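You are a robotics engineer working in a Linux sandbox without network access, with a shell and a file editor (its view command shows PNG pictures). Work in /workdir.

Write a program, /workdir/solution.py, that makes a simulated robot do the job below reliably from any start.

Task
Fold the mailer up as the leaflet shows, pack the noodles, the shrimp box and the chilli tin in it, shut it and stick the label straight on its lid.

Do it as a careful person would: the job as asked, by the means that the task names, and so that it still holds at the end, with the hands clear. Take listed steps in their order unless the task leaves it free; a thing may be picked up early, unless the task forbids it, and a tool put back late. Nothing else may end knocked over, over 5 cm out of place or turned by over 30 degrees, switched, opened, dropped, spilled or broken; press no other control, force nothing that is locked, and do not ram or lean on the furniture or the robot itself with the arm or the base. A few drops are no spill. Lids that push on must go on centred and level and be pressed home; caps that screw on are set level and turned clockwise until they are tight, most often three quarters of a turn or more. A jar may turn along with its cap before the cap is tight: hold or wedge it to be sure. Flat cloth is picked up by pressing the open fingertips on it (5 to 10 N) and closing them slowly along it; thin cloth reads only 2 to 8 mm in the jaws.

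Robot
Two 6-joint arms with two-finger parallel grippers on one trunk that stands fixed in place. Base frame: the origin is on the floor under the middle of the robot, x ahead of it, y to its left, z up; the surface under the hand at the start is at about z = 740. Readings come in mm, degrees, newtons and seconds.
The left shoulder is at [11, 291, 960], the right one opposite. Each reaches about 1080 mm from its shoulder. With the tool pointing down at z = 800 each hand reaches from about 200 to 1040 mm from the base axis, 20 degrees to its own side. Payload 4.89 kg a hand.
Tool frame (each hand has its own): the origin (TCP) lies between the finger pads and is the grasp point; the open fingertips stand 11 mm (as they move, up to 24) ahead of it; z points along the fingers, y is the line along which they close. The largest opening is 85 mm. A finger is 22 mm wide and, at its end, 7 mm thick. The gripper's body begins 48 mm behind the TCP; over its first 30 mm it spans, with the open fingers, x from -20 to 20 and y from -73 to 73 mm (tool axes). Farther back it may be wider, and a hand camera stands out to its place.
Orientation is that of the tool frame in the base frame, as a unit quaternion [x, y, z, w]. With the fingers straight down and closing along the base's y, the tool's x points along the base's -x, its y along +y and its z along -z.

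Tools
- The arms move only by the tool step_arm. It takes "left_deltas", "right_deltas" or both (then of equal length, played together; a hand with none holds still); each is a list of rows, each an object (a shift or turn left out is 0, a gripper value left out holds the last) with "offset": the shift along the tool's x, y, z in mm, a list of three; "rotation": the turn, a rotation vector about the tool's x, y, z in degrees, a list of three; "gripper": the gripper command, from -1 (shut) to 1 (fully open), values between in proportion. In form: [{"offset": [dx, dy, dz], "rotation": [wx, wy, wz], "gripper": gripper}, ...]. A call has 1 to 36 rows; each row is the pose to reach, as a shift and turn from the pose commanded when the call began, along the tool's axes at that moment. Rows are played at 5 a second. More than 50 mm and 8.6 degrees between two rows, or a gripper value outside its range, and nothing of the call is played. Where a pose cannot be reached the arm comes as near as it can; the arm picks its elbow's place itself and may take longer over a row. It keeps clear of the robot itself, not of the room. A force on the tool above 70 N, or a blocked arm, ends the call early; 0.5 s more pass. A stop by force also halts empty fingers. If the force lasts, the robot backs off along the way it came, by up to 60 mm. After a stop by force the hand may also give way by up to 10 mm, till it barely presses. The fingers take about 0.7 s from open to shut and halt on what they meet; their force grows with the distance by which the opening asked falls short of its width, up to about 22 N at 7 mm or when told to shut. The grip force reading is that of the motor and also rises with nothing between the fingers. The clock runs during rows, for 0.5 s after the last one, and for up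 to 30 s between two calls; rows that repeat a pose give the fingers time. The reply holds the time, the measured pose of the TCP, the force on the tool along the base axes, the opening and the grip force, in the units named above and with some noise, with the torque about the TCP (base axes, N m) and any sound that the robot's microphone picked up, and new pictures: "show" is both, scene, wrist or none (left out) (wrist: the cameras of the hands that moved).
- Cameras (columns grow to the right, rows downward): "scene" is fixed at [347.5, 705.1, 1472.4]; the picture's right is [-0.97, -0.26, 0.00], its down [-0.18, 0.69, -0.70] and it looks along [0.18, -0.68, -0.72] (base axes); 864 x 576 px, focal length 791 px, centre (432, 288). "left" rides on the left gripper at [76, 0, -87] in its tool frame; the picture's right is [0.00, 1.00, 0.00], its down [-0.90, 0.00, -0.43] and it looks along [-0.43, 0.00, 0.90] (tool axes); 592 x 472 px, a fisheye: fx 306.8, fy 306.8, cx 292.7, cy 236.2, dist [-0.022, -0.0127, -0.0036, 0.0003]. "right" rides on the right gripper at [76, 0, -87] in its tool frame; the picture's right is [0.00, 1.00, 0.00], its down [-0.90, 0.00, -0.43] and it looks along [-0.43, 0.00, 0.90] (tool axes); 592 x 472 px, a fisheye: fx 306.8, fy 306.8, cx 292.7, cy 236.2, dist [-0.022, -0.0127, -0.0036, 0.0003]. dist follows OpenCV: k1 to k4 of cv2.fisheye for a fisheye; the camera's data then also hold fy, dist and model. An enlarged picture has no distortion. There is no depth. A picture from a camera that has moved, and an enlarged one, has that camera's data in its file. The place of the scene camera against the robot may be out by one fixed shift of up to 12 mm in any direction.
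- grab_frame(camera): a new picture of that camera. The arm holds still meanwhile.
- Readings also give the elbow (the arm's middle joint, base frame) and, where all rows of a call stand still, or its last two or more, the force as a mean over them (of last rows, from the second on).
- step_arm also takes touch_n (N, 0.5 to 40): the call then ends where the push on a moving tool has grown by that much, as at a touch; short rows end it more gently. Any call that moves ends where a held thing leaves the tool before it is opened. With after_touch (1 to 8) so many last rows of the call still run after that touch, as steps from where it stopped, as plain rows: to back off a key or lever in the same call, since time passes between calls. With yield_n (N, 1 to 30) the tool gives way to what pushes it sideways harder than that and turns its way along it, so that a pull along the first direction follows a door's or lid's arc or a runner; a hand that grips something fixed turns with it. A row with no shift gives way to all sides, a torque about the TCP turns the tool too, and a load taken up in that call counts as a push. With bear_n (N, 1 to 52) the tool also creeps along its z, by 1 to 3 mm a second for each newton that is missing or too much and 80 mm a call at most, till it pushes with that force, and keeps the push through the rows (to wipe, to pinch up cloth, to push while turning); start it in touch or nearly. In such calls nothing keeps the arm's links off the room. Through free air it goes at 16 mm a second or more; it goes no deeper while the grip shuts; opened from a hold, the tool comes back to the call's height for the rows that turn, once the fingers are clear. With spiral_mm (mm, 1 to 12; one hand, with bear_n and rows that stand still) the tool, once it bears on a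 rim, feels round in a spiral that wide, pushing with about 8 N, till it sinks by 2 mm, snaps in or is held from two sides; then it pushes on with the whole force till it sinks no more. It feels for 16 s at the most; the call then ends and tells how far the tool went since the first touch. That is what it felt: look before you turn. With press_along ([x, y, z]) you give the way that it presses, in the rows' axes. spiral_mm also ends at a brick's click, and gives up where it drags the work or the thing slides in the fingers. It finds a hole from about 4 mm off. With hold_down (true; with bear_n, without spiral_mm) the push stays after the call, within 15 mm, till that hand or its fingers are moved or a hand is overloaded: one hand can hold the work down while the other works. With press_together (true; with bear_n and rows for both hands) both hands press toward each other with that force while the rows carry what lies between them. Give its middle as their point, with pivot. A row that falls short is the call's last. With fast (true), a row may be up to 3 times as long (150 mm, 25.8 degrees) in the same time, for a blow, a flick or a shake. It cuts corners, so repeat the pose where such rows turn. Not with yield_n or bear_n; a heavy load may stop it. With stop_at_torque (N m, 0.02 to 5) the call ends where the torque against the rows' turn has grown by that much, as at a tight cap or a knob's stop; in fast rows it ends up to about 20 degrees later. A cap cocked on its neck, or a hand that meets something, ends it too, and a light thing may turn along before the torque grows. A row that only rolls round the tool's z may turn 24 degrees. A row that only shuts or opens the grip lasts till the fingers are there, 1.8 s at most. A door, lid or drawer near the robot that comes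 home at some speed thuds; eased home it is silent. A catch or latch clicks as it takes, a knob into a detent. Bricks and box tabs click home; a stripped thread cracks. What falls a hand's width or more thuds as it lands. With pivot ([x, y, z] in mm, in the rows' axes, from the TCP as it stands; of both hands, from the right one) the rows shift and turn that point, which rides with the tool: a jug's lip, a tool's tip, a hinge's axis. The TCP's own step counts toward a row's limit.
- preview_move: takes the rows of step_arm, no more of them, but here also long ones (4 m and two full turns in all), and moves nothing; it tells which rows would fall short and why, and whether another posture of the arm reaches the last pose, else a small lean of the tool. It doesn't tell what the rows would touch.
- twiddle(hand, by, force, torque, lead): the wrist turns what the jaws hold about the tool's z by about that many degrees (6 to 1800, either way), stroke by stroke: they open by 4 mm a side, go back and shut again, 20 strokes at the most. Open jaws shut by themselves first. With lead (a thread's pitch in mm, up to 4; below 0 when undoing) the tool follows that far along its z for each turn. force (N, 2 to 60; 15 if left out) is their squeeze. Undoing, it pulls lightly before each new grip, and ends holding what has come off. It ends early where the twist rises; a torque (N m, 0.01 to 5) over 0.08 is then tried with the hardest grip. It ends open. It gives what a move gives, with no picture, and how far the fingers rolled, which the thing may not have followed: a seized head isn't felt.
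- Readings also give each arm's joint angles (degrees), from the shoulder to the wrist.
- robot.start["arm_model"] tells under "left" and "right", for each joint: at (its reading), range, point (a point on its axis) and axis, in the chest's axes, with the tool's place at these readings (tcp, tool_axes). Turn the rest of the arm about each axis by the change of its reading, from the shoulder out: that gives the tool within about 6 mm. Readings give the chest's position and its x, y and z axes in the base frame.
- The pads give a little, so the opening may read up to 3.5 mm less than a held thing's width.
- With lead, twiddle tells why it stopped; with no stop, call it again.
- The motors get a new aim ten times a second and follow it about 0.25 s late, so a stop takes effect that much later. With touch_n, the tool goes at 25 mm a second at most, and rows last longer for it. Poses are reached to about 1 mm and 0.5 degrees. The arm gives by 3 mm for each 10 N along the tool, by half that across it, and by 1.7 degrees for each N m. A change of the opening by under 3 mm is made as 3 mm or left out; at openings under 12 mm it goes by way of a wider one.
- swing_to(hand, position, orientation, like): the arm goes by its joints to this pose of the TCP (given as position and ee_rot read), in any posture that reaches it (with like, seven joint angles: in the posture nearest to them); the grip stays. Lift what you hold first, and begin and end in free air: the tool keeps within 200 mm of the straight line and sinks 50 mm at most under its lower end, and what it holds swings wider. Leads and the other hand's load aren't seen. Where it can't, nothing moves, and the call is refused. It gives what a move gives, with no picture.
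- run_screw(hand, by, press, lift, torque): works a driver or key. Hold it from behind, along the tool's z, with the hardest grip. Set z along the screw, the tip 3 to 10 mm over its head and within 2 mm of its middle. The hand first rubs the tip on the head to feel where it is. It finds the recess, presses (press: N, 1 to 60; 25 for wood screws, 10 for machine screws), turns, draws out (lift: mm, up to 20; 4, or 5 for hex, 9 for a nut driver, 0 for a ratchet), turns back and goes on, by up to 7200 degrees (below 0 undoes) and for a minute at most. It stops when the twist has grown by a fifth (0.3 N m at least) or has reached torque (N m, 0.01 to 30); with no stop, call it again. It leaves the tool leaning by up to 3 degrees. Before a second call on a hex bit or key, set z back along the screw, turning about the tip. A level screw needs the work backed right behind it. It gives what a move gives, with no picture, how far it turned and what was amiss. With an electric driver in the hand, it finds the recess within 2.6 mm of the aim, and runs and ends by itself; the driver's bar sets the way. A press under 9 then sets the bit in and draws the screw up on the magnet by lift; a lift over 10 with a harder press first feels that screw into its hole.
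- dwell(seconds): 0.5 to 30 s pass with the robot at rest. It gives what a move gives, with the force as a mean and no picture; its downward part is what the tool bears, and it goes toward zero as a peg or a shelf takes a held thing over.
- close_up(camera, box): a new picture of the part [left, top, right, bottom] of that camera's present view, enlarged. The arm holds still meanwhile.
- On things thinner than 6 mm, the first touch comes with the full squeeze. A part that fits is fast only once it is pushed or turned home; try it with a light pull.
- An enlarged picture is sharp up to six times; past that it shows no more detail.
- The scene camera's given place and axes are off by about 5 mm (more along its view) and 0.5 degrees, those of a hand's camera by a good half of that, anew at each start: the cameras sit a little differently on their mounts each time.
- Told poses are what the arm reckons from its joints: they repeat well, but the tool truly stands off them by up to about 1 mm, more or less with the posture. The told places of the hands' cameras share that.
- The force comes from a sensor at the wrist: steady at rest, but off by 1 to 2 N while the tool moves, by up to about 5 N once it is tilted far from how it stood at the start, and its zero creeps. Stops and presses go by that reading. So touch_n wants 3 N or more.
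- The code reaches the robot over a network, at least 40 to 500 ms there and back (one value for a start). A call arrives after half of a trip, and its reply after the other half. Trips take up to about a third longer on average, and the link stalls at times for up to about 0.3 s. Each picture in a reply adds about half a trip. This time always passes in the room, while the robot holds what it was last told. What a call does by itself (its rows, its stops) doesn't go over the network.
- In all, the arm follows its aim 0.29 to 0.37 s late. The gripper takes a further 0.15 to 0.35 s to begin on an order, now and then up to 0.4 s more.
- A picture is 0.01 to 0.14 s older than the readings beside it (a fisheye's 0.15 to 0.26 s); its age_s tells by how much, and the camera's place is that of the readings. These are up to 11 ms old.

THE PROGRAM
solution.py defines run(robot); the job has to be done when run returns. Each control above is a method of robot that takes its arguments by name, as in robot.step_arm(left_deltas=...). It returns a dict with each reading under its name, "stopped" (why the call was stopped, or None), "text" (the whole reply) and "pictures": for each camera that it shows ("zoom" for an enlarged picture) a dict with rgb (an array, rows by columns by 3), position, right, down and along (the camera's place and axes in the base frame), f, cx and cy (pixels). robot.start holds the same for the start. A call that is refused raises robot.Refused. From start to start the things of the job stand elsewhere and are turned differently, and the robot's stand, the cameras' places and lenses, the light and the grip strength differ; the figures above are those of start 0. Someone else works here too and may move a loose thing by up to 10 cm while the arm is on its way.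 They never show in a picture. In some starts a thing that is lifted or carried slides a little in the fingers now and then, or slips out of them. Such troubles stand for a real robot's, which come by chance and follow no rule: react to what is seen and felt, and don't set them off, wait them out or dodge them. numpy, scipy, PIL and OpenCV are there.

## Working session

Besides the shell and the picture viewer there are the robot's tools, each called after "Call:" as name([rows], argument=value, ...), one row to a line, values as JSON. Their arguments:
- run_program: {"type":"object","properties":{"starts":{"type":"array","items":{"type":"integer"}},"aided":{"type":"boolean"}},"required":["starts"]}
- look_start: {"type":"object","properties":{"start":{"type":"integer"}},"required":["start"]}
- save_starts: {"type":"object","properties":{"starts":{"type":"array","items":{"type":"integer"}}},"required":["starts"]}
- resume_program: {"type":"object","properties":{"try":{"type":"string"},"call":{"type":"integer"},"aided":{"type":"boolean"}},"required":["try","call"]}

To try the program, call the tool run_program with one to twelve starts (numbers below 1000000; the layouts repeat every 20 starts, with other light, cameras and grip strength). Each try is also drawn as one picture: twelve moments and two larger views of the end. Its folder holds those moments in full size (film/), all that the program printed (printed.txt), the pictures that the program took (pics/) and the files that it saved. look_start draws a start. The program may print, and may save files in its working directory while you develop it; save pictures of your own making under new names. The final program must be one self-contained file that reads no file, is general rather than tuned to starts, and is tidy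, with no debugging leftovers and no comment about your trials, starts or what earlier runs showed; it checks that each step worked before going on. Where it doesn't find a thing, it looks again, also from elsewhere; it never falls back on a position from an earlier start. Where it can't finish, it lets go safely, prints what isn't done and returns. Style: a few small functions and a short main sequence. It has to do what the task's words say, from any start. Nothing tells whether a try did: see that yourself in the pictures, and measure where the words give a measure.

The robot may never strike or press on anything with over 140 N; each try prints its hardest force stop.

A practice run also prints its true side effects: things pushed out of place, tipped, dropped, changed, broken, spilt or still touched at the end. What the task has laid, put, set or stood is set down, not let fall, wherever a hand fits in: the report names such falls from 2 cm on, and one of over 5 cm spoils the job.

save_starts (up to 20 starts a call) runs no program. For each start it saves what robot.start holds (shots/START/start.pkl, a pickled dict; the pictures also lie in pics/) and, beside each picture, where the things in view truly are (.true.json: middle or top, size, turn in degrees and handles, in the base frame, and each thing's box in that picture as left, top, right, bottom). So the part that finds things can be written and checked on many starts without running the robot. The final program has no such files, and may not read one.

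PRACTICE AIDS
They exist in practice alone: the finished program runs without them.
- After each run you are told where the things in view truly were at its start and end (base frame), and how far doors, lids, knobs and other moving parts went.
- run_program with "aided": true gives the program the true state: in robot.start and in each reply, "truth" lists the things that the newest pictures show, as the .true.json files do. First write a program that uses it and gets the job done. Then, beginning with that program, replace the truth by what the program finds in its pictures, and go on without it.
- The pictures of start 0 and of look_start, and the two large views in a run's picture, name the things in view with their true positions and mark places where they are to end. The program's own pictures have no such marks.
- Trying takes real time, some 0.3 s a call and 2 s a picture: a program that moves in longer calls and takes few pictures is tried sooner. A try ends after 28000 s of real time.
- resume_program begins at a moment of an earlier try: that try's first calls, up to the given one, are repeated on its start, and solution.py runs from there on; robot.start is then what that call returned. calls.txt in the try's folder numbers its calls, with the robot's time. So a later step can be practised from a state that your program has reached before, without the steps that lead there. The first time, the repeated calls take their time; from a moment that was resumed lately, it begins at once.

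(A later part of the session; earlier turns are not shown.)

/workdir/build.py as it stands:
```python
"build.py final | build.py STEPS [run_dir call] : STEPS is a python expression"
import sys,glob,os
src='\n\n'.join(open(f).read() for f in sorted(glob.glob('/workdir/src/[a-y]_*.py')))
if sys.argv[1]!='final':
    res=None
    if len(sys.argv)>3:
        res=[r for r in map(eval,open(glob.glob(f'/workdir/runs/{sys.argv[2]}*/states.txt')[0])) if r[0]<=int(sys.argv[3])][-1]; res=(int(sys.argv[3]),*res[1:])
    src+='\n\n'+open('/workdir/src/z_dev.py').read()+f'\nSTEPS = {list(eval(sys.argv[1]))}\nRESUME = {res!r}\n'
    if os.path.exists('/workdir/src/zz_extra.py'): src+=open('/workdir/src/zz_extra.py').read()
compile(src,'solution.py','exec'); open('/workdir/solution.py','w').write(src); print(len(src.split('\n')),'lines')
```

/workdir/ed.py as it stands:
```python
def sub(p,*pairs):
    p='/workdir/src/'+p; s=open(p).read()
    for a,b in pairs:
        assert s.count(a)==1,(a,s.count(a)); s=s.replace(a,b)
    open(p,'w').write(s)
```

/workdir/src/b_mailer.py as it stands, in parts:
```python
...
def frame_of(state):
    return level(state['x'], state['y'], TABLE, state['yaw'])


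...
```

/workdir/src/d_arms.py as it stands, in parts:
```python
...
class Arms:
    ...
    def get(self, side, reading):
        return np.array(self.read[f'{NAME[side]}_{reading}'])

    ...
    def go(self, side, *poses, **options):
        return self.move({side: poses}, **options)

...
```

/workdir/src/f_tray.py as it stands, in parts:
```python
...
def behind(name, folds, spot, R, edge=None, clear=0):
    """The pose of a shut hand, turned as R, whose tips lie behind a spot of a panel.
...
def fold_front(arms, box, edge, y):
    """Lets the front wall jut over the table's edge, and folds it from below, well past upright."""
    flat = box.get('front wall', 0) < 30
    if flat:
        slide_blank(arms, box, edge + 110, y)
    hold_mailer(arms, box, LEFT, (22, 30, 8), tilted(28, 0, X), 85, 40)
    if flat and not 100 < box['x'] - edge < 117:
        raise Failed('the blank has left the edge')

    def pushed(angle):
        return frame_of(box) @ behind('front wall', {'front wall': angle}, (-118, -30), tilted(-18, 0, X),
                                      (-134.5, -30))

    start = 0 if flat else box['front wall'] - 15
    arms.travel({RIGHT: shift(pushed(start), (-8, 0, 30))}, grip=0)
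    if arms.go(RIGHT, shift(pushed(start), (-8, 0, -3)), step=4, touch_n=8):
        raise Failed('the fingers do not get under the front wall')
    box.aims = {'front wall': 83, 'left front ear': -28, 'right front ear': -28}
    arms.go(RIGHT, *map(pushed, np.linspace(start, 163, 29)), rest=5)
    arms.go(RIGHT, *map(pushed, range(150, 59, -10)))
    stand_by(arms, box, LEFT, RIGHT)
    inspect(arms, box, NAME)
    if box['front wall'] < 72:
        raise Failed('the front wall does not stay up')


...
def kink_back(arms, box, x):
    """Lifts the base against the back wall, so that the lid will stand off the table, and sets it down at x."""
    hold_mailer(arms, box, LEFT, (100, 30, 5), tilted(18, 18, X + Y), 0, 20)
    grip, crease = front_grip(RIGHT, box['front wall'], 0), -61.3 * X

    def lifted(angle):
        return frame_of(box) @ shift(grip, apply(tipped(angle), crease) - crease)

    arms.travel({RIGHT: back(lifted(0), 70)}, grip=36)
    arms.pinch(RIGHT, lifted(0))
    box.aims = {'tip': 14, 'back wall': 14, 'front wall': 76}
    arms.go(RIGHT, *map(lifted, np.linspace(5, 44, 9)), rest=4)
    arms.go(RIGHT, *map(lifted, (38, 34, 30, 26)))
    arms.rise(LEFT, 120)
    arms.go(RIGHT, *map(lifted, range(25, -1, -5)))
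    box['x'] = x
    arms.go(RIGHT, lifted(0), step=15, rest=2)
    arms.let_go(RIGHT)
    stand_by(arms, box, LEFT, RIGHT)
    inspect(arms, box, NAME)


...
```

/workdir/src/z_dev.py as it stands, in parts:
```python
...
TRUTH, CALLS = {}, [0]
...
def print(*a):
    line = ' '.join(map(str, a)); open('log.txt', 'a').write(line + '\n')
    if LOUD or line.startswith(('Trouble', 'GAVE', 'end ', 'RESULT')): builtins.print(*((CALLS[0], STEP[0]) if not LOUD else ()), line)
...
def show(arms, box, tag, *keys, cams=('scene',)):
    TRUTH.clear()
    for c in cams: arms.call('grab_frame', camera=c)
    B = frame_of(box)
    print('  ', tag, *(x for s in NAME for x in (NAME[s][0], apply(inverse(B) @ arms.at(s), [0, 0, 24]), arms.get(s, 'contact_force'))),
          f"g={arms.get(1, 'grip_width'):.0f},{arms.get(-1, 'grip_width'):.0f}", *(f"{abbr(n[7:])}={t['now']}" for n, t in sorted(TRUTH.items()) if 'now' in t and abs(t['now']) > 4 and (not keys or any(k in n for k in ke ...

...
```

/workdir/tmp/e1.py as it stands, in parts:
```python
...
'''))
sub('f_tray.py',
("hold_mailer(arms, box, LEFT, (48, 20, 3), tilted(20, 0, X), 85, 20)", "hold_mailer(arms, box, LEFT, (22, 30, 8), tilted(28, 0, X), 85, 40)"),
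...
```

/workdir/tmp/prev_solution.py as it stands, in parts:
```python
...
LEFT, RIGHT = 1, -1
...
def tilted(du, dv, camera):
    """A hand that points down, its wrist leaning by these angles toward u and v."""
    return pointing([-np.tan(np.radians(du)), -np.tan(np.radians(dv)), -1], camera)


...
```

Call:
run_program(starts=[21,27], aided=true)

```text
start 21: the program ran to its end; ended at 163 s after 69 calls; force stops 0; side effects: none; picture: runs/077_start21/film.png
truly, at the start (base frame, mm): mailer middle [505.0, 12.0, 741.0], turned -70.0 degrees; noodles middle [692.0, -309.0, 758.0], turned -64.0 degrees; mailer inside top [509.0, 13.0, 743.0], turned -70.0 degrees; shrimp box middle [610.0, -341.0, 758.0], turned -69.0 degrees; chilli tin middle [532.0, -381.0, 758.0], turned -66.0 degrees; label middle [640.0, 369.0, 815.0], turned -105.0 degrees; goods board middle [612.0, -345.0, 745.0], turned -66.0 degrees; mailer right inner wall middle [580.0, -189.0, 741.0], turned to 0.0 degrees (shut 90.0, open 0.0); mailer right wall top middle [566.0, -152.0, 741.0], turned to 0.0 degrees (shut 90.0, open 0.0); mailer right front ear middle [457.0, -137.0, 741.0], turned to -0.0 degrees (shut 90.0, open 0.0); mailer right outer wall middle [552.0, -115.0, 741.0], turned to 0.0 degrees (shut 90.0, open 0.0); mailer left back ear middle [553.0, 160.0, 741.0], turned to 0.0 degrees (shut 90.0, open 0.0); mailer left outer wall middle [458.0, 138.0, 741.0], turned to 0.0 degrees (shut 90.0, open 0.0); mailer left wall top middle [444.0, 175.0, 741.0], turned to 0.0 degrees (shut 90.0, open 0.0); mailer left inner wall middle [430.0, 212.0, 741.0], turned to 0.0 degrees (shut 90.0, open 0.0); mailer left lid wing middle [647.0, 187.0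, 741.0], turned to 0.0 degrees (shut 90.0, open 0.0)
truly, at the end (base frame, mm): mailer middle [498.0, 55.0, 741.0], turned -89.0 degrees; noodles middle [692.0, -309.0, 758.0], turned -64.0 degrees; mailer inside top [502.0, 55.0, 743.0], turned -89.0 degrees; shrimp box middle [610.0, -341.0, 758.0], turned -69.0 degrees; chilli tin middle [532.0, -381.0, 758.0], turned -66.0 degrees; label middle [640.0, 369.0, 815.0], turned -105.0 degrees; mailer tuck flap middle [567.0, 56.0, 967.0], turned to 0.5 degrees (shut 90.0, open 0.0); mailer left lid wing middle [561.0, 171.0, 874.0], turned to 0.1 degrees (shut 90.0, open 0.0); mailer right lid wing middle [567.0, -58.0, 874.0], turned to 0.0 degrees (shut 90.0, open 0.0); mailer lid middle [564.0, 56.0, 874.0], turned to 0.3 degrees (shut 90.0, open 0.0); mailer left back ear middle [568.0, 177.0, 776.0], turned to -21.5 degrees (shut 90.0, open 0.0); mailer right back ear middle [574.0, -64.0, 776.0], turned to -21.5 degrees (shut 90.0, open 0.0); mailer right front ear middle [419.0, -66.0, 774.0], turned to -31.9 degrees (shut 90.0, open 0.0); mailer left front ear middle [413.0, 171.0, 774.0], turned to -31.9 degrees (shut 90.0, open 0.0); mailer right wall top middle [502.0, -120.0, 742.0], turned to -0.2 degrees (shut 90.0, open 0.0); mailer left wall top middle [494.0, 230.0, 742.0], turned to 0.1 degrees (shut 90.0, open 0.0)
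truly, parts that move: mailer right inner wall turns from 90 (shut) to 0 (open) degrees: 0 at the start, -0.5 to 0.2 on the way, 0.2 at the end; mailer right wall top turns from 90 (shut) to 0 (open) degrees: 0 at the start, -0.4 to 0.1 on the way, -0.2 at the end; mailer right front ear turns from 90 (shut) to 0 (open) degrees: -0 at the start, -68.1 to -0 on the way, -31.9 at the end; mailer right outer wall turns from 90 (shut) to 0 (open) degrees: 0 at the start, -0.3 to 0.2 on the way, -0 at the end; mailer left back ear turns from 90 (shut) to 0 (open) degrees: 0 at the start, -48.4 to 0 on the way, -21.5 at the end; mailer left outer wall turns from 90 (shut) to 0 (open) degrees: 0 at the start, 0 to 0.2 on the way, 0 at the end; mailer left wall top turns from 90 (shut) to 0 (open) degrees: 0 at the start, 0 to 0.1 on the way, 0.1 at the end; mailer left inner wall turns from 90 (shut) to 0 (open) degrees: 0 at the start, 0 to 0 on the way, -0 at the end
== survey () call 0 t 0.0
  spot 6 label [642.2 372.4 815.  -15.4  91.5] [ 2.2  3.4 -0.4]
  spot 6 noodles [ 692.  -310.   750.    26.     0.8] [ 0. -1.  0.]
  spot 6 shrimp box [ 611.  -340.   750.    22.     0.8] [1. 1. 1.]
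  spot 6 chilli tin [ 533.  -382.   750.     0.     0.9] [  1.  -1. -24.]
  plan [ 382.  -228.   289.7] mounts [[3.4, -1.6, -4.5, -0.5, 0.1, 0.1], [0.6, 0.3, -3.5, 0.0, -0.0, 0.1]]
== fold_front [382.   55.9] call 7 t 12.6
  see 10 [505.2  12.3  20.2] err [0.2 0.3 0.2] mf 0.001/1 0.2s
  see 19 [496.9  48.9   4.1] err [0.9 0.9 0.1] mf 0.016/5 1.7s
  see 22 [493.9  55.2   0.7] err [ 0.9  0.2 -0.3] mf 0.015/5 1.8s
  see 25 [491.7  55.8   0.7] err [-1.3  0.8 -0.3] mf 0.000/1 0.1s
  see 35 [494.3  55.4   1.2] err [-0.7  1.4  0.2] mf 0.000/1 0.5s FW=82/82.2 LFE=-34/-32.1 RFE=-33/-32.1
== fold_back [502] call 35 t 77.8
  see 37 [494.2  55.1   1.3] err [-0.8  1.1  0.3] mf 0.000/1 0.1s
  see 53 [498.8  55.8   1. ] err [-2.2  0.8  0. ] mf 0.000/1 0.4s tip=13/? BW=14/? FW=77/77.5
  see 55 [498.6  55.8   1. ] err [-2.4  0.8  0. ] mf 0.000/1 0.2s
  see 59 [498.9  56.    1.1] err [-0.1  1.   0.1] mf 0.000/1 0.2s BW=13/13.2
  see 69 [497.4  55.8   1.3] err [-0.6  0.8  0.3] mf 0.000/1 0.5s BW=88/? FW=80/? LBE=-22/-21.5 RBE=-22/-21.5
end call 69 t 162.8

start 27: the program ran to its end; ended at 198 s after 86 calls; force stops 1, the hardest at 70 N; side effects: none; picture: runs/077_start27/film.png
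truly, at the start (base frame, mm): mailer middle [502.0, 59.0, 741.0], turned -68.0 degrees; noodles middle [682.0, -315.0, 758.0], turned -79.0 degrees; mailer inside top [506.0, 60.0, 743.0], turned -68.0 degrees; shrimp box middle [594.0, -323.0, 758.0], turned -84.0 degrees; chilli tin middle [508.0, -342.0, 758.0], turned -81.0 degrees; label middle [620.0, 395.0, 815.0], turned -96.0 degrees; mailer left back ear middle [547.0, 208.0, 741.0], turned to 0.0 degrees (shut 90.0, open 0.0); mailer left outer wall middle [453.0, 184.0, 741.0], turned to 0.0 degrees (shut 90.0, open 0.0); mailer left wall top middle [438.0, 221.0, 741.0], turned to 0.0 degrees (shut 90.0, open 0.0); mailer left inner wall middle [424.0, 258.0, 741.0], turned to 0.0 degrees (shut 90.0, open 0.0); goods board middle [595.0, -328.0, 745.0], turned -81.0 degrees; mailer left lid wing middle [641.0, 237.0, 741.0], turned to 0.0 degrees (shut 90.0, open 0.0); mailer back wall middle [594.0, 95.0, 741.0], turned to -0.0 degrees (shut 90.0, open 0.0); mailer left front ear middle [367.0, 137.0, 741.0], turned to -0.0 degrees (shut 90.0, open 0.0); mailer lid middle [683.0, 130.0, 741.0], turned to -0.0 degrees (shut 90.0, open 0.0); label feeder middle [656.0, 391.0, 777.0], turned -96.0 degrees
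truly, at the end (base frame, mm): mailer middle [498.0, 59.0, 742.0], turned -86.0 degrees; noodles middle [682.0, -315.0, 758.0], turned -79.0 degrees; mailer inside top [502.0, 59.0, 743.0], turned -86.0 degrees; shrimp box middle [594.0, -323.0, 758.0], turned -84.0 degrees; chilli tin middle [508.0, -342.0, 758.0], turned -81.0 degrees; label middle [620.0, 395.0, 815.0], turned -96.0 degrees; mailer tuck flap middle [570.0, 64.0, 967.0], turned to 0.7 degrees (shut 90.0, open 0.0); mailer left lid wing middle [559.0, 178.0, 874.0], turned to 0.1 degrees (shut 90.0, open 0.0); mailer right lid wing middle [573.0, -51.0, 874.0], turned to 0.0 degrees (shut 90.0, open 0.0); mailer lid middle [566.0, 63.0, 874.0], turned to 0.2 degrees (shut 90.0, open 0.0); mailer left back ear middle [563.0, 185.0, 776.0], turned to -19.7 degrees (shut 90.0, open 0.0); mailer right back ear middle [578.0, -57.0, 776.0], turned to -19.7 degrees (shut 90.0, open 0.0); mailer right front ear middle [423.0, -63.0, 774.0], turned to -36.4 degrees (shut 90.0, open 0.0); mailer left front ear middle [408.0, 171.0, 774.0], turned to -36.4 degrees (shut 90.0, open 0.0); mailer right wall top middle [509.0, -115.0, 742.0], turned to -0.1 degrees (shut 90.0, open 0.0); mailer left wall top middle [487.0, 234.0, 742.0], turned to 0.1 degrees (shut 90.0, open 0.0)
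truly, parts that move: mailer left back ear turns from 90 (shut) to 0 (open) degrees: 0 at the start, -44.7 to 0 on the way, -19.7 at the end; mailer left outer wall turns from 90 (shut) to 0 (open) degrees: 0 at the start, 0 to 0.4 on the way, 0.3 at the end; mailer left wall top turns from 90 (shut) to 0 (open) degrees: 0 at the start, 0 to 0.1 on the way, 0.1 at the end; mailer left inner wall turns from 90 (shut) to 0 (open) degrees: 0 at the start, 0 to 0 on the way, -0 at the end; mailer left lid wing turns from 90 (shut) to 0 (open) degrees: 0 at the start, 0 to 0.1 on the way, 0.1 at the end; mailer back wall turns from 90 (shut) to 0 (open) degrees: -0 at the start, -0 to 152.9 on the way, 87.3 at the end; mailer left front ear turns from 90 (shut) to 0 (open) degrees: -0 at the start, -74.2 to -0 on the way, -36.4 at the end; mailer lid turns from 90 (shut) to 0 (open) degrees: -0 at the start, -3.9 to 1 on the way, 0.2 at the end
== survey () call 0 t 0.0
  spot 6 label [621.5 397.4 815.   -5.6  86.1] [1.5 2.4 0.4]
  spot 6 noodles [ 680.  -316.   750.    10.     0.9] [-2. -1. -1.]
  spot 6 shrimp box [ 593.  -325.   750.     6.     0.9] [-1. -2.  0.]
  spot 6 chilli tin [ 509.  -343.   750.     0.     0.9] [ 1. -1. -9.]
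  plan [ 381.  -234.   329.2] mounts [[3.9, 0.2, 2.4, -0.1, -0.2, -0.1], [3.4, -0.3, 1.1, -0.3, -0.2, -0.0]]
== fold_front [381  56] call 7 t 12.1
  see 10 [503.4  60.3  21.1] err [ 1.4  1.3 -0.9] mf 0.000/1 0.3s
  see 19 [494.3  55.3   5.6] err [ 2.3  0.3 -0.4] mf 0.008/2 0.6s
  see 22 [491.5  55.5   1.1] err [ 1.5 -0.5 -0.9] mf 0.005/1 0.3s
  see 25 [490.3  56.3   1.3] err [1.3 0.3 0.3] mf 0.000/1 0.1s
    stop 31 stopped in row 29 (left hand): the force on the tool passed its limit at 70 N (the readings are from
Trouble: a hand met something.
  see 40 [518.5  60.9   2.8] err [ 0.5  0.9 -0.2] mf 0.005/1 0.5s FW=81/80.6 LFE=-5/-5.0 RFE=-23/-5.0
  see 42 [518.2  60.8   2.8] err [ 0.2  0.8 -0.2] mf 0.010/1 0.2s
  see 52 [521.1  60.1   3.4] err [ 1.1  1.1 -0.6] mf 0.000/1 0.5s FW=89/89.3 LFE=-36/-36.5 RFE=-36/-36.5
== fold_back [501] call 52 t 112.2
  see 54 [521.2  60.7   3.4] err [ 1.2  1.7 -0.6] mf 0.000/1 0.2s
  see 70 [499.8  60.1   3.2] err [-1.2  1.1  0.2] mf 0.001/1 0.5s tip=15/? BW=15/? FW=84/84.5
  see 72 [499.9  60.1   3.2] err [-1.1  1.1  0.2] mf 0.000/1 0.2s
  see 76 [500.3  59.7   3.3] err [1.3 0.7 0.3] mf 0.000/1 0.2s BW=14/13.7
  see 86 [499.5  60.    3.4] err [ 1.5  1.  -0.6] mf 0.000/1 0.5s BW=87/? FW=81/? LBE=-20/-19.7 RBE=-20/-19.7
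end call 86 t 197.1
```

```bash
cd /workdir && cat > src/zz_extra.py <<'E'
LOUD = True
def EXTRA(arms, box):
    box.update({'x': 490.3, 'y': 56.3, 'yaw': 1.3})
    def pushed(angle):
        return frame_of(box) @ behind('front wall', {'front wall': angle}, (-118, -30), tilted(-18, 0, X), (-134.5, -30))
    def sh(t):
        show(arms, box, t, 'front', cams=('scene', 'left', 'right'))
        print('     ', [(TRUTH[n]['centre'], TRUTH[n].get('yaw')) for n in ('mailer',) if n in TRUTH])
    A = np.linspace(0, 163, 29)
    try:
        arms.go(RIGHT, *map(pushed, A[:22])); sh(round(A[21]))
        arms.go(RIGHT, *map(pushed, A[22:]), rest=5); sh(163)
    except Failed:
        print(arms.read['text'][:1200]); sh('stop')
E
python build.py '[]' 077_start27 30
```

```text
1359 lines
```

Call:
resume_program(try="077_start27", call=30, aided=true)

```text
start 27: the program ran to its end; ended at 67 s after 9 calls; force stops 0; side effects: kit box is still touched; kit box front is still touched; picture: runs/078_start27/film.png
truly, at the start (base frame, mm): mailer middle [502.0, 59.0, 741.0], turned -68.0 degrees; noodles middle [682.0, -315.0, 758.0], turned -79.0 degrees; mailer inside top [506.0, 60.0, 743.0], turned -68.0 degrees; shrimp box middle [594.0, -323.0, 758.0], turned -84.0 degrees; chilli tin middle [508.0, -342.0, 758.0], turned -81.0 degrees; label middle [620.0, 395.0, 815.0], turned -96.0 degrees; mailer left back ear middle [547.0, 208.0, 741.0], turned to 0.0 degrees (shut 90.0, open 0.0); mailer left outer wall middle [453.0, 184.0, 741.0], turned to 0.0 degrees (shut 90.0, open 0.0); mailer left wall top middle [438.0, 221.0, 741.0], turned to 0.0 degrees (shut 90.0, open 0.0); mailer left inner wall middle [424.0, 258.0, 741.0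], turned to 0.0 degrees (shut 90.0, open 0.0); goods board middle [595.0, -328.0, 745.0], turned -81.0 degrees; mailer left lid wing middle [641.0, 237.0, 741.0], turned to 0.0 degrees (shut 90.0, open 0.0); mailer back wall middle [594.0, 95.0, 741.0], turned to -0.0 degrees (shut 90.0, open 0.0); mailer left front ear middle [367.0, 137.0, 741.0], turned to -0.0 degrees (shut 90.0, open 0.0); mailer lid middle [683.0, 130.0, 741.0], turned to -0.0 degrees (shut 90.0, open 0.0); label feeder middle [656.0, 391.0, 777.0], turned -96.0 degrees
truly, at the end (base frame, mm): mailer middle [492.0, 55.0, 741.0], turned -88.0 degrees; mailer inside top [496.0, 55.0, 743.0], turned -88.0 degrees; label middle [620.0, 395.0, 815.0], turned -96.0 degrees; mailer front wall middle [464.0, 54.0, 755.0], turned to 158.6 degrees (shut 90.0, open 0.0); mailer back wall middle [590.0, 59.0, 742.0], turned to 0.0 degrees (shut 90.0, open 0.0); mailer right front ear middle [457.0, -51.0, 778.0], turned to -69.2 degrees (shut 90.0, open 0.0); mailer left front ear middle [450.0, 159.0, 778.0], turned to -69.2 degrees (shut 90.0, open 0.0); mailer left outer wall middle [487.0, 190.0, 742.0], turned to 0.6 degrees (shut 90.0, open 0.0); mailer left back ear middle [584.0, 181.0, 742.0], turned to 0.2 degrees (shut 90.0, open 0.0); mailer right outer wall middle [496.0, -80.0, 742.0], turned to 0.3 degrees (shut 90.0, open 0.0); mailer left wall top middle [486.0, 230.0, 742.0], turned to 0.1 degrees (shut 90.0, open 0.0); mailer right wall top middle [497.0, -119.0, 742.0], turned to 0.1 degrees (shut 90.0, open 0.0); mailer right back ear middle [592.0, -64.0, 742.0], turned to 0.1 degrees (shut 90.0, open 0.0); mailer lid middle [686.0, 62.0, 742.0], turned to -0.0 degrees (shut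 90.0, open 0.0); mailer left lid wing middle [682.0, 176.0, 742.0], turned to 0.0 degrees (shut 90.0, open 0.0); mailer left inner wall middle [485.0, 269.0, 743.0], turned to -0.0 degrees (shut 90.0, open 0.0)
truly, parts that move: mailer left back ear turns from 90 (shut) to 0 (open) degrees: 0 at the start, 0 to 0.2 on the way, 0.2 at the end; mailer left outer wall turns from 90 (shut) to 0 (open) degrees: 0 at the start, 0 to 0.6 on the way, 0.6 at the end; mailer left wall top turns from 90 (shut) to 0 (open) degrees: 0 at the start, 0 to 0.1 on the way, 0.1 at the end; mailer left inner wall turns from 90 (shut) to 0 (open) degrees: 0 at the start, 0 to 0 on the way, -0 at the end; mailer left lid wing turns from 90 (shut) to 0 (open) degrees: 0 at the start, 0 to 0 on the way, 0 at the end; mailer back wall turns from 90 (shut) to 0 (open) degrees: -0 at the start, -0 to -0 on the way, 0 at the end; mailer left front ear turns from 90 (shut) to 0 (open) degrees: -0 at the start, -69.2 to -0 on the way, -69.2 at the end; mailer lid turns from 90 (shut) to 0 (open) degrees: -0 at the start, -0 to -0 on the way, -0 at the end
   122 l [18.4 29.7 -4.1] [-9.5  1.2 39.6] r [-38.7 -29.4  53.9] [-3.   0.7 -0.3] g=86,0 FW=121.9
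      [([490.0, 55.0, 741.0], -88.0)]
   163 l [19.6 29.8 -4.1] [-8.7  2.  41.7] r [ -8.6 -28.8  23.2] [-6.1  0.1  7. ] g=86,0 FW=158.6 LFE=-69.1 RFE=-69.1
      [([492.0, 55.0, 741.0], -88.0)]
end call 39 t 66.4
```

```bash
cd /workdir && python - <<'E'
import re
s=open('src/zz_extra.py').read()
s=s.replace("        arms.go(RIGHT, *map(pushed, A[:22])); sh(round(A[21]))\n","").replace("A[22:]","A")
open('src/zz_extra.py','w').write(s)
E
python build.py '[]' 077_start27 30; sed -n 29,34p runs/077_start27/calls.txt; ls runs/077_start27/film
```

```text
1358 lines
29 53.9 s step_arm
30 56.4 s step_arm
31 62.7 s step_arm
32 64.0 s step_arm
33 65.1 s step_arm
34 67.0 s step_arm
00_0s.png
01_16s.png
02_34s.png
03_49s.png
04_63s.png
05_81s.png
06_94s.png
07_119s.png
08_134s.png
09_151s.png
10_185s.png
11_198s.png
```

Call:
resume_program(try="077_start27", call=30, aided=true)

```text
start 27: the program ran to its end; ended at 66 s after 5 calls; force stops 0; side effects: kit box is still touched; kit box front is still touched; picture: runs/079_start27/film.png
truly, at the start (base frame, mm): mailer middle [502.0, 59.0, 741.0], turned -68.0 degrees; noodles middle [682.0, -315.0, 758.0], turned -79.0 degrees; mailer inside top [506.0, 60.0, 743.0], turned -68.0 degrees; shrimp box middle [594.0, -323.0, 758.0], turned -84.0 degrees; chilli tin middle [508.0, -342.0, 758.0], turned -81.0 degrees; label middle [620.0, 395.0, 815.0], turned -96.0 degrees; mailer left back ear middle [547.0, 208.0, 741.0], turned to 0.0 degrees (shut 90.0, open 0.0); mailer left outer wall middle [453.0, 184.0, 741.0], turned to 0.0 degrees (shut 90.0, open 0.0); mailer left wall top middle [438.0, 221.0, 741.0], turned to 0.0 degrees (shut 90.0, open 0.0); mailer left inner wall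 middle [424.0, 258.0, 741.0], turned to 0.0 degrees (shut 90.0, open 0.0); goods board middle [595.0, -328.0, 745.0], turned -81.0 degrees; mailer left lid wing middle [641.0, 237.0, 741.0], turned to 0.0 degrees (shut 90.0, open 0.0); mailer back wall middle [594.0, 95.0, 741.0], turned to -0.0 degrees (shut 90.0, open 0.0); mailer left front ear middle [367.0, 137.0, 741.0], turned to -0.0 degrees (shut 90.0, open 0.0); mailer lid middle [683.0, 130.0, 741.0], turned to -0.0 degrees (shut 90.0, open 0.0); label feeder middle [656.0, 391.0, 777.0], turned -96.0 degrees
truly, at the end (base frame, mm): mailer middle [491.0, 55.0, 741.0], turned -88.0 degrees; mailer inside top [495.0, 55.0, 743.0], turned -88.0 degrees; label middle [620.0, 395.0, 815.0], turned -96.0 degrees; mailer front wall middle [464.0, 54.0, 754.0], turned to 159.0 degrees (shut 90.0, open 0.0); mailer back wall middle [589.0, 59.0, 742.0], turned to 0.0 degrees (shut 90.0, open 0.0); mailer right front ear middle [457.0, -50.0, 778.0], turned to -70.3 degrees (shut 90.0, open 0.0); mailer left front ear middle [450.0, 158.0, 778.0], turned to -70.3 degrees (shut 90.0, open 0.0); mailer left outer wall middle [487.0, 190.0, 742.0], turned to 0.3 degrees (shut 90.0, open 0.0); mailer left back ear middle [584.0, 181.0, 742.0], turned to 0.0 degrees (shut 90.0, open 0.0); mailer right outer wall middle [496.0, -80.0, 742.0], turned to 0.2 degrees (shut 90.0, open 0.0); mailer left wall top middle [486.0, 230.0, 742.0], turned to 0.1 degrees (shut 90.0, open 0.0); mailer right wall top middle [497.0, -119.0, 742.0], turned to 0.1 degrees (shut 90.0, open 0.0); mailer right back ear middle [592.0, -64.0, 742.0], turned to 0.1 degrees (shut 90.0, open 0.0); mailer lid middle [686.0, 62.0, 742.0], turned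 to -0.0 degrees (shut 90.0, open 0.0); mailer left lid wing middle [682.0, 176.0, 742.0], turned to 0.0 degrees (shut 90.0, open 0.0); mailer left inner wall middle [484.0, 269.0, 742.0], turned to -0.0 degrees (shut 90.0, open 0.0)
truly, parts that move: mailer left back ear turns from 90 (shut) to 0 (open) degrees: 0 at the start, 0 to 0 on the way, 0 at the end; mailer left outer wall turns from 90 (shut) to 0 (open) degrees: 0 at the start, 0 to 0.3 on the way, 0.3 at the end; mailer left wall top turns from 90 (shut) to 0 (open) degrees: 0 at the start, 0 to 0.1 on the way, 0.1 at the end; mailer left inner wall turns from 90 (shut) to 0 (open) degrees: 0 at the start, 0 to 0 on the way, -0 at the end; mailer left lid wing turns from 90 (shut) to 0 (open) degrees: 0 at the start, 0 to 0 on the way, 0 at the end; mailer back wall turns from 90 (shut) to 0 (open) degrees: -0 at the start, -0 to -0 on the way, 0 at the end; mailer left front ear turns from 90 (shut) to 0 (open) degrees: -0 at the start, -70.3 to -0 on the way, -70.3 at the end; mailer lid turns from 90 (shut) to 0 (open) degrees: -0 at the start, -0 to -0 on the way, -0 at the end
   163 l [19.3 29.6 -4.2] [-8.8  2.4 41.9] r [ -9.1 -29.1  23. ] [-7.  -0.5  7. ] g=86,0 FW=159.0 LFE=-70.2 RFE=-70.2
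      [([491.0, 55.0, 741.0], -88.0)]
end call 35 t 65.1
```

```bash
cd /workdir && grep spot runs/073_start23/log.txt | head -8; grep -c None runs/073_start2[2349]/log.txt; python - <<'E'
from ed import sub
sub('f_tray.py', ("np.linspace(start, 163, 29)), rest=5)", "np.linspace(start, 142, 26)), rest=9)"),
 ("range(150, 59, -10)", "range(130, 59, -10)"),
 ("{'front wall': 83, 'left front ear': -28, 'right front ear': -28}", "{'front wall': 79, 'left front ear': -4, 'right front ear': -4}"),
 ("tilted(28, 0, X), 85, 40)", "tilted(28, 0, X), 85, 35)"),
 ("if box['front wall'] < 72:", "if box['front wall'] < 68:"),
 ("{'tip': 14, 'back wall': 14, 'front wall': 76}", "{'tip': 14, 'back wall': 14, 'front wall': 74}"))
E
rm src/zz_extra.py; python build.py 'range(14)'
```

```text
  spot 6 label [629.8 340.3 815.  -33.2  68.5] None
  spot 6 noodles [ 677.  -376.   750.     2.     0.9] None
  spot 6 shrimp box None None
  spot 8 shrimp box None None
  spot 10 shrimp box [ 587.  -373.   750.    -2.     0.6] None
  spot 10 chilli tin [ 500.  -382.   750.     0.     0.9] None
  spot 183 noodles [ 677.  -376.   750.     2.     0.9] None
  spot 194 shrimp box [ 590.  -373.   750.    -2.     0.9] None
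runs/073_start22/log.txt:9
runs/073_start23/log.txt:23
runs/073_start24/log.txt:9
runs/073_start29/log.txt:9
1345 lines
```

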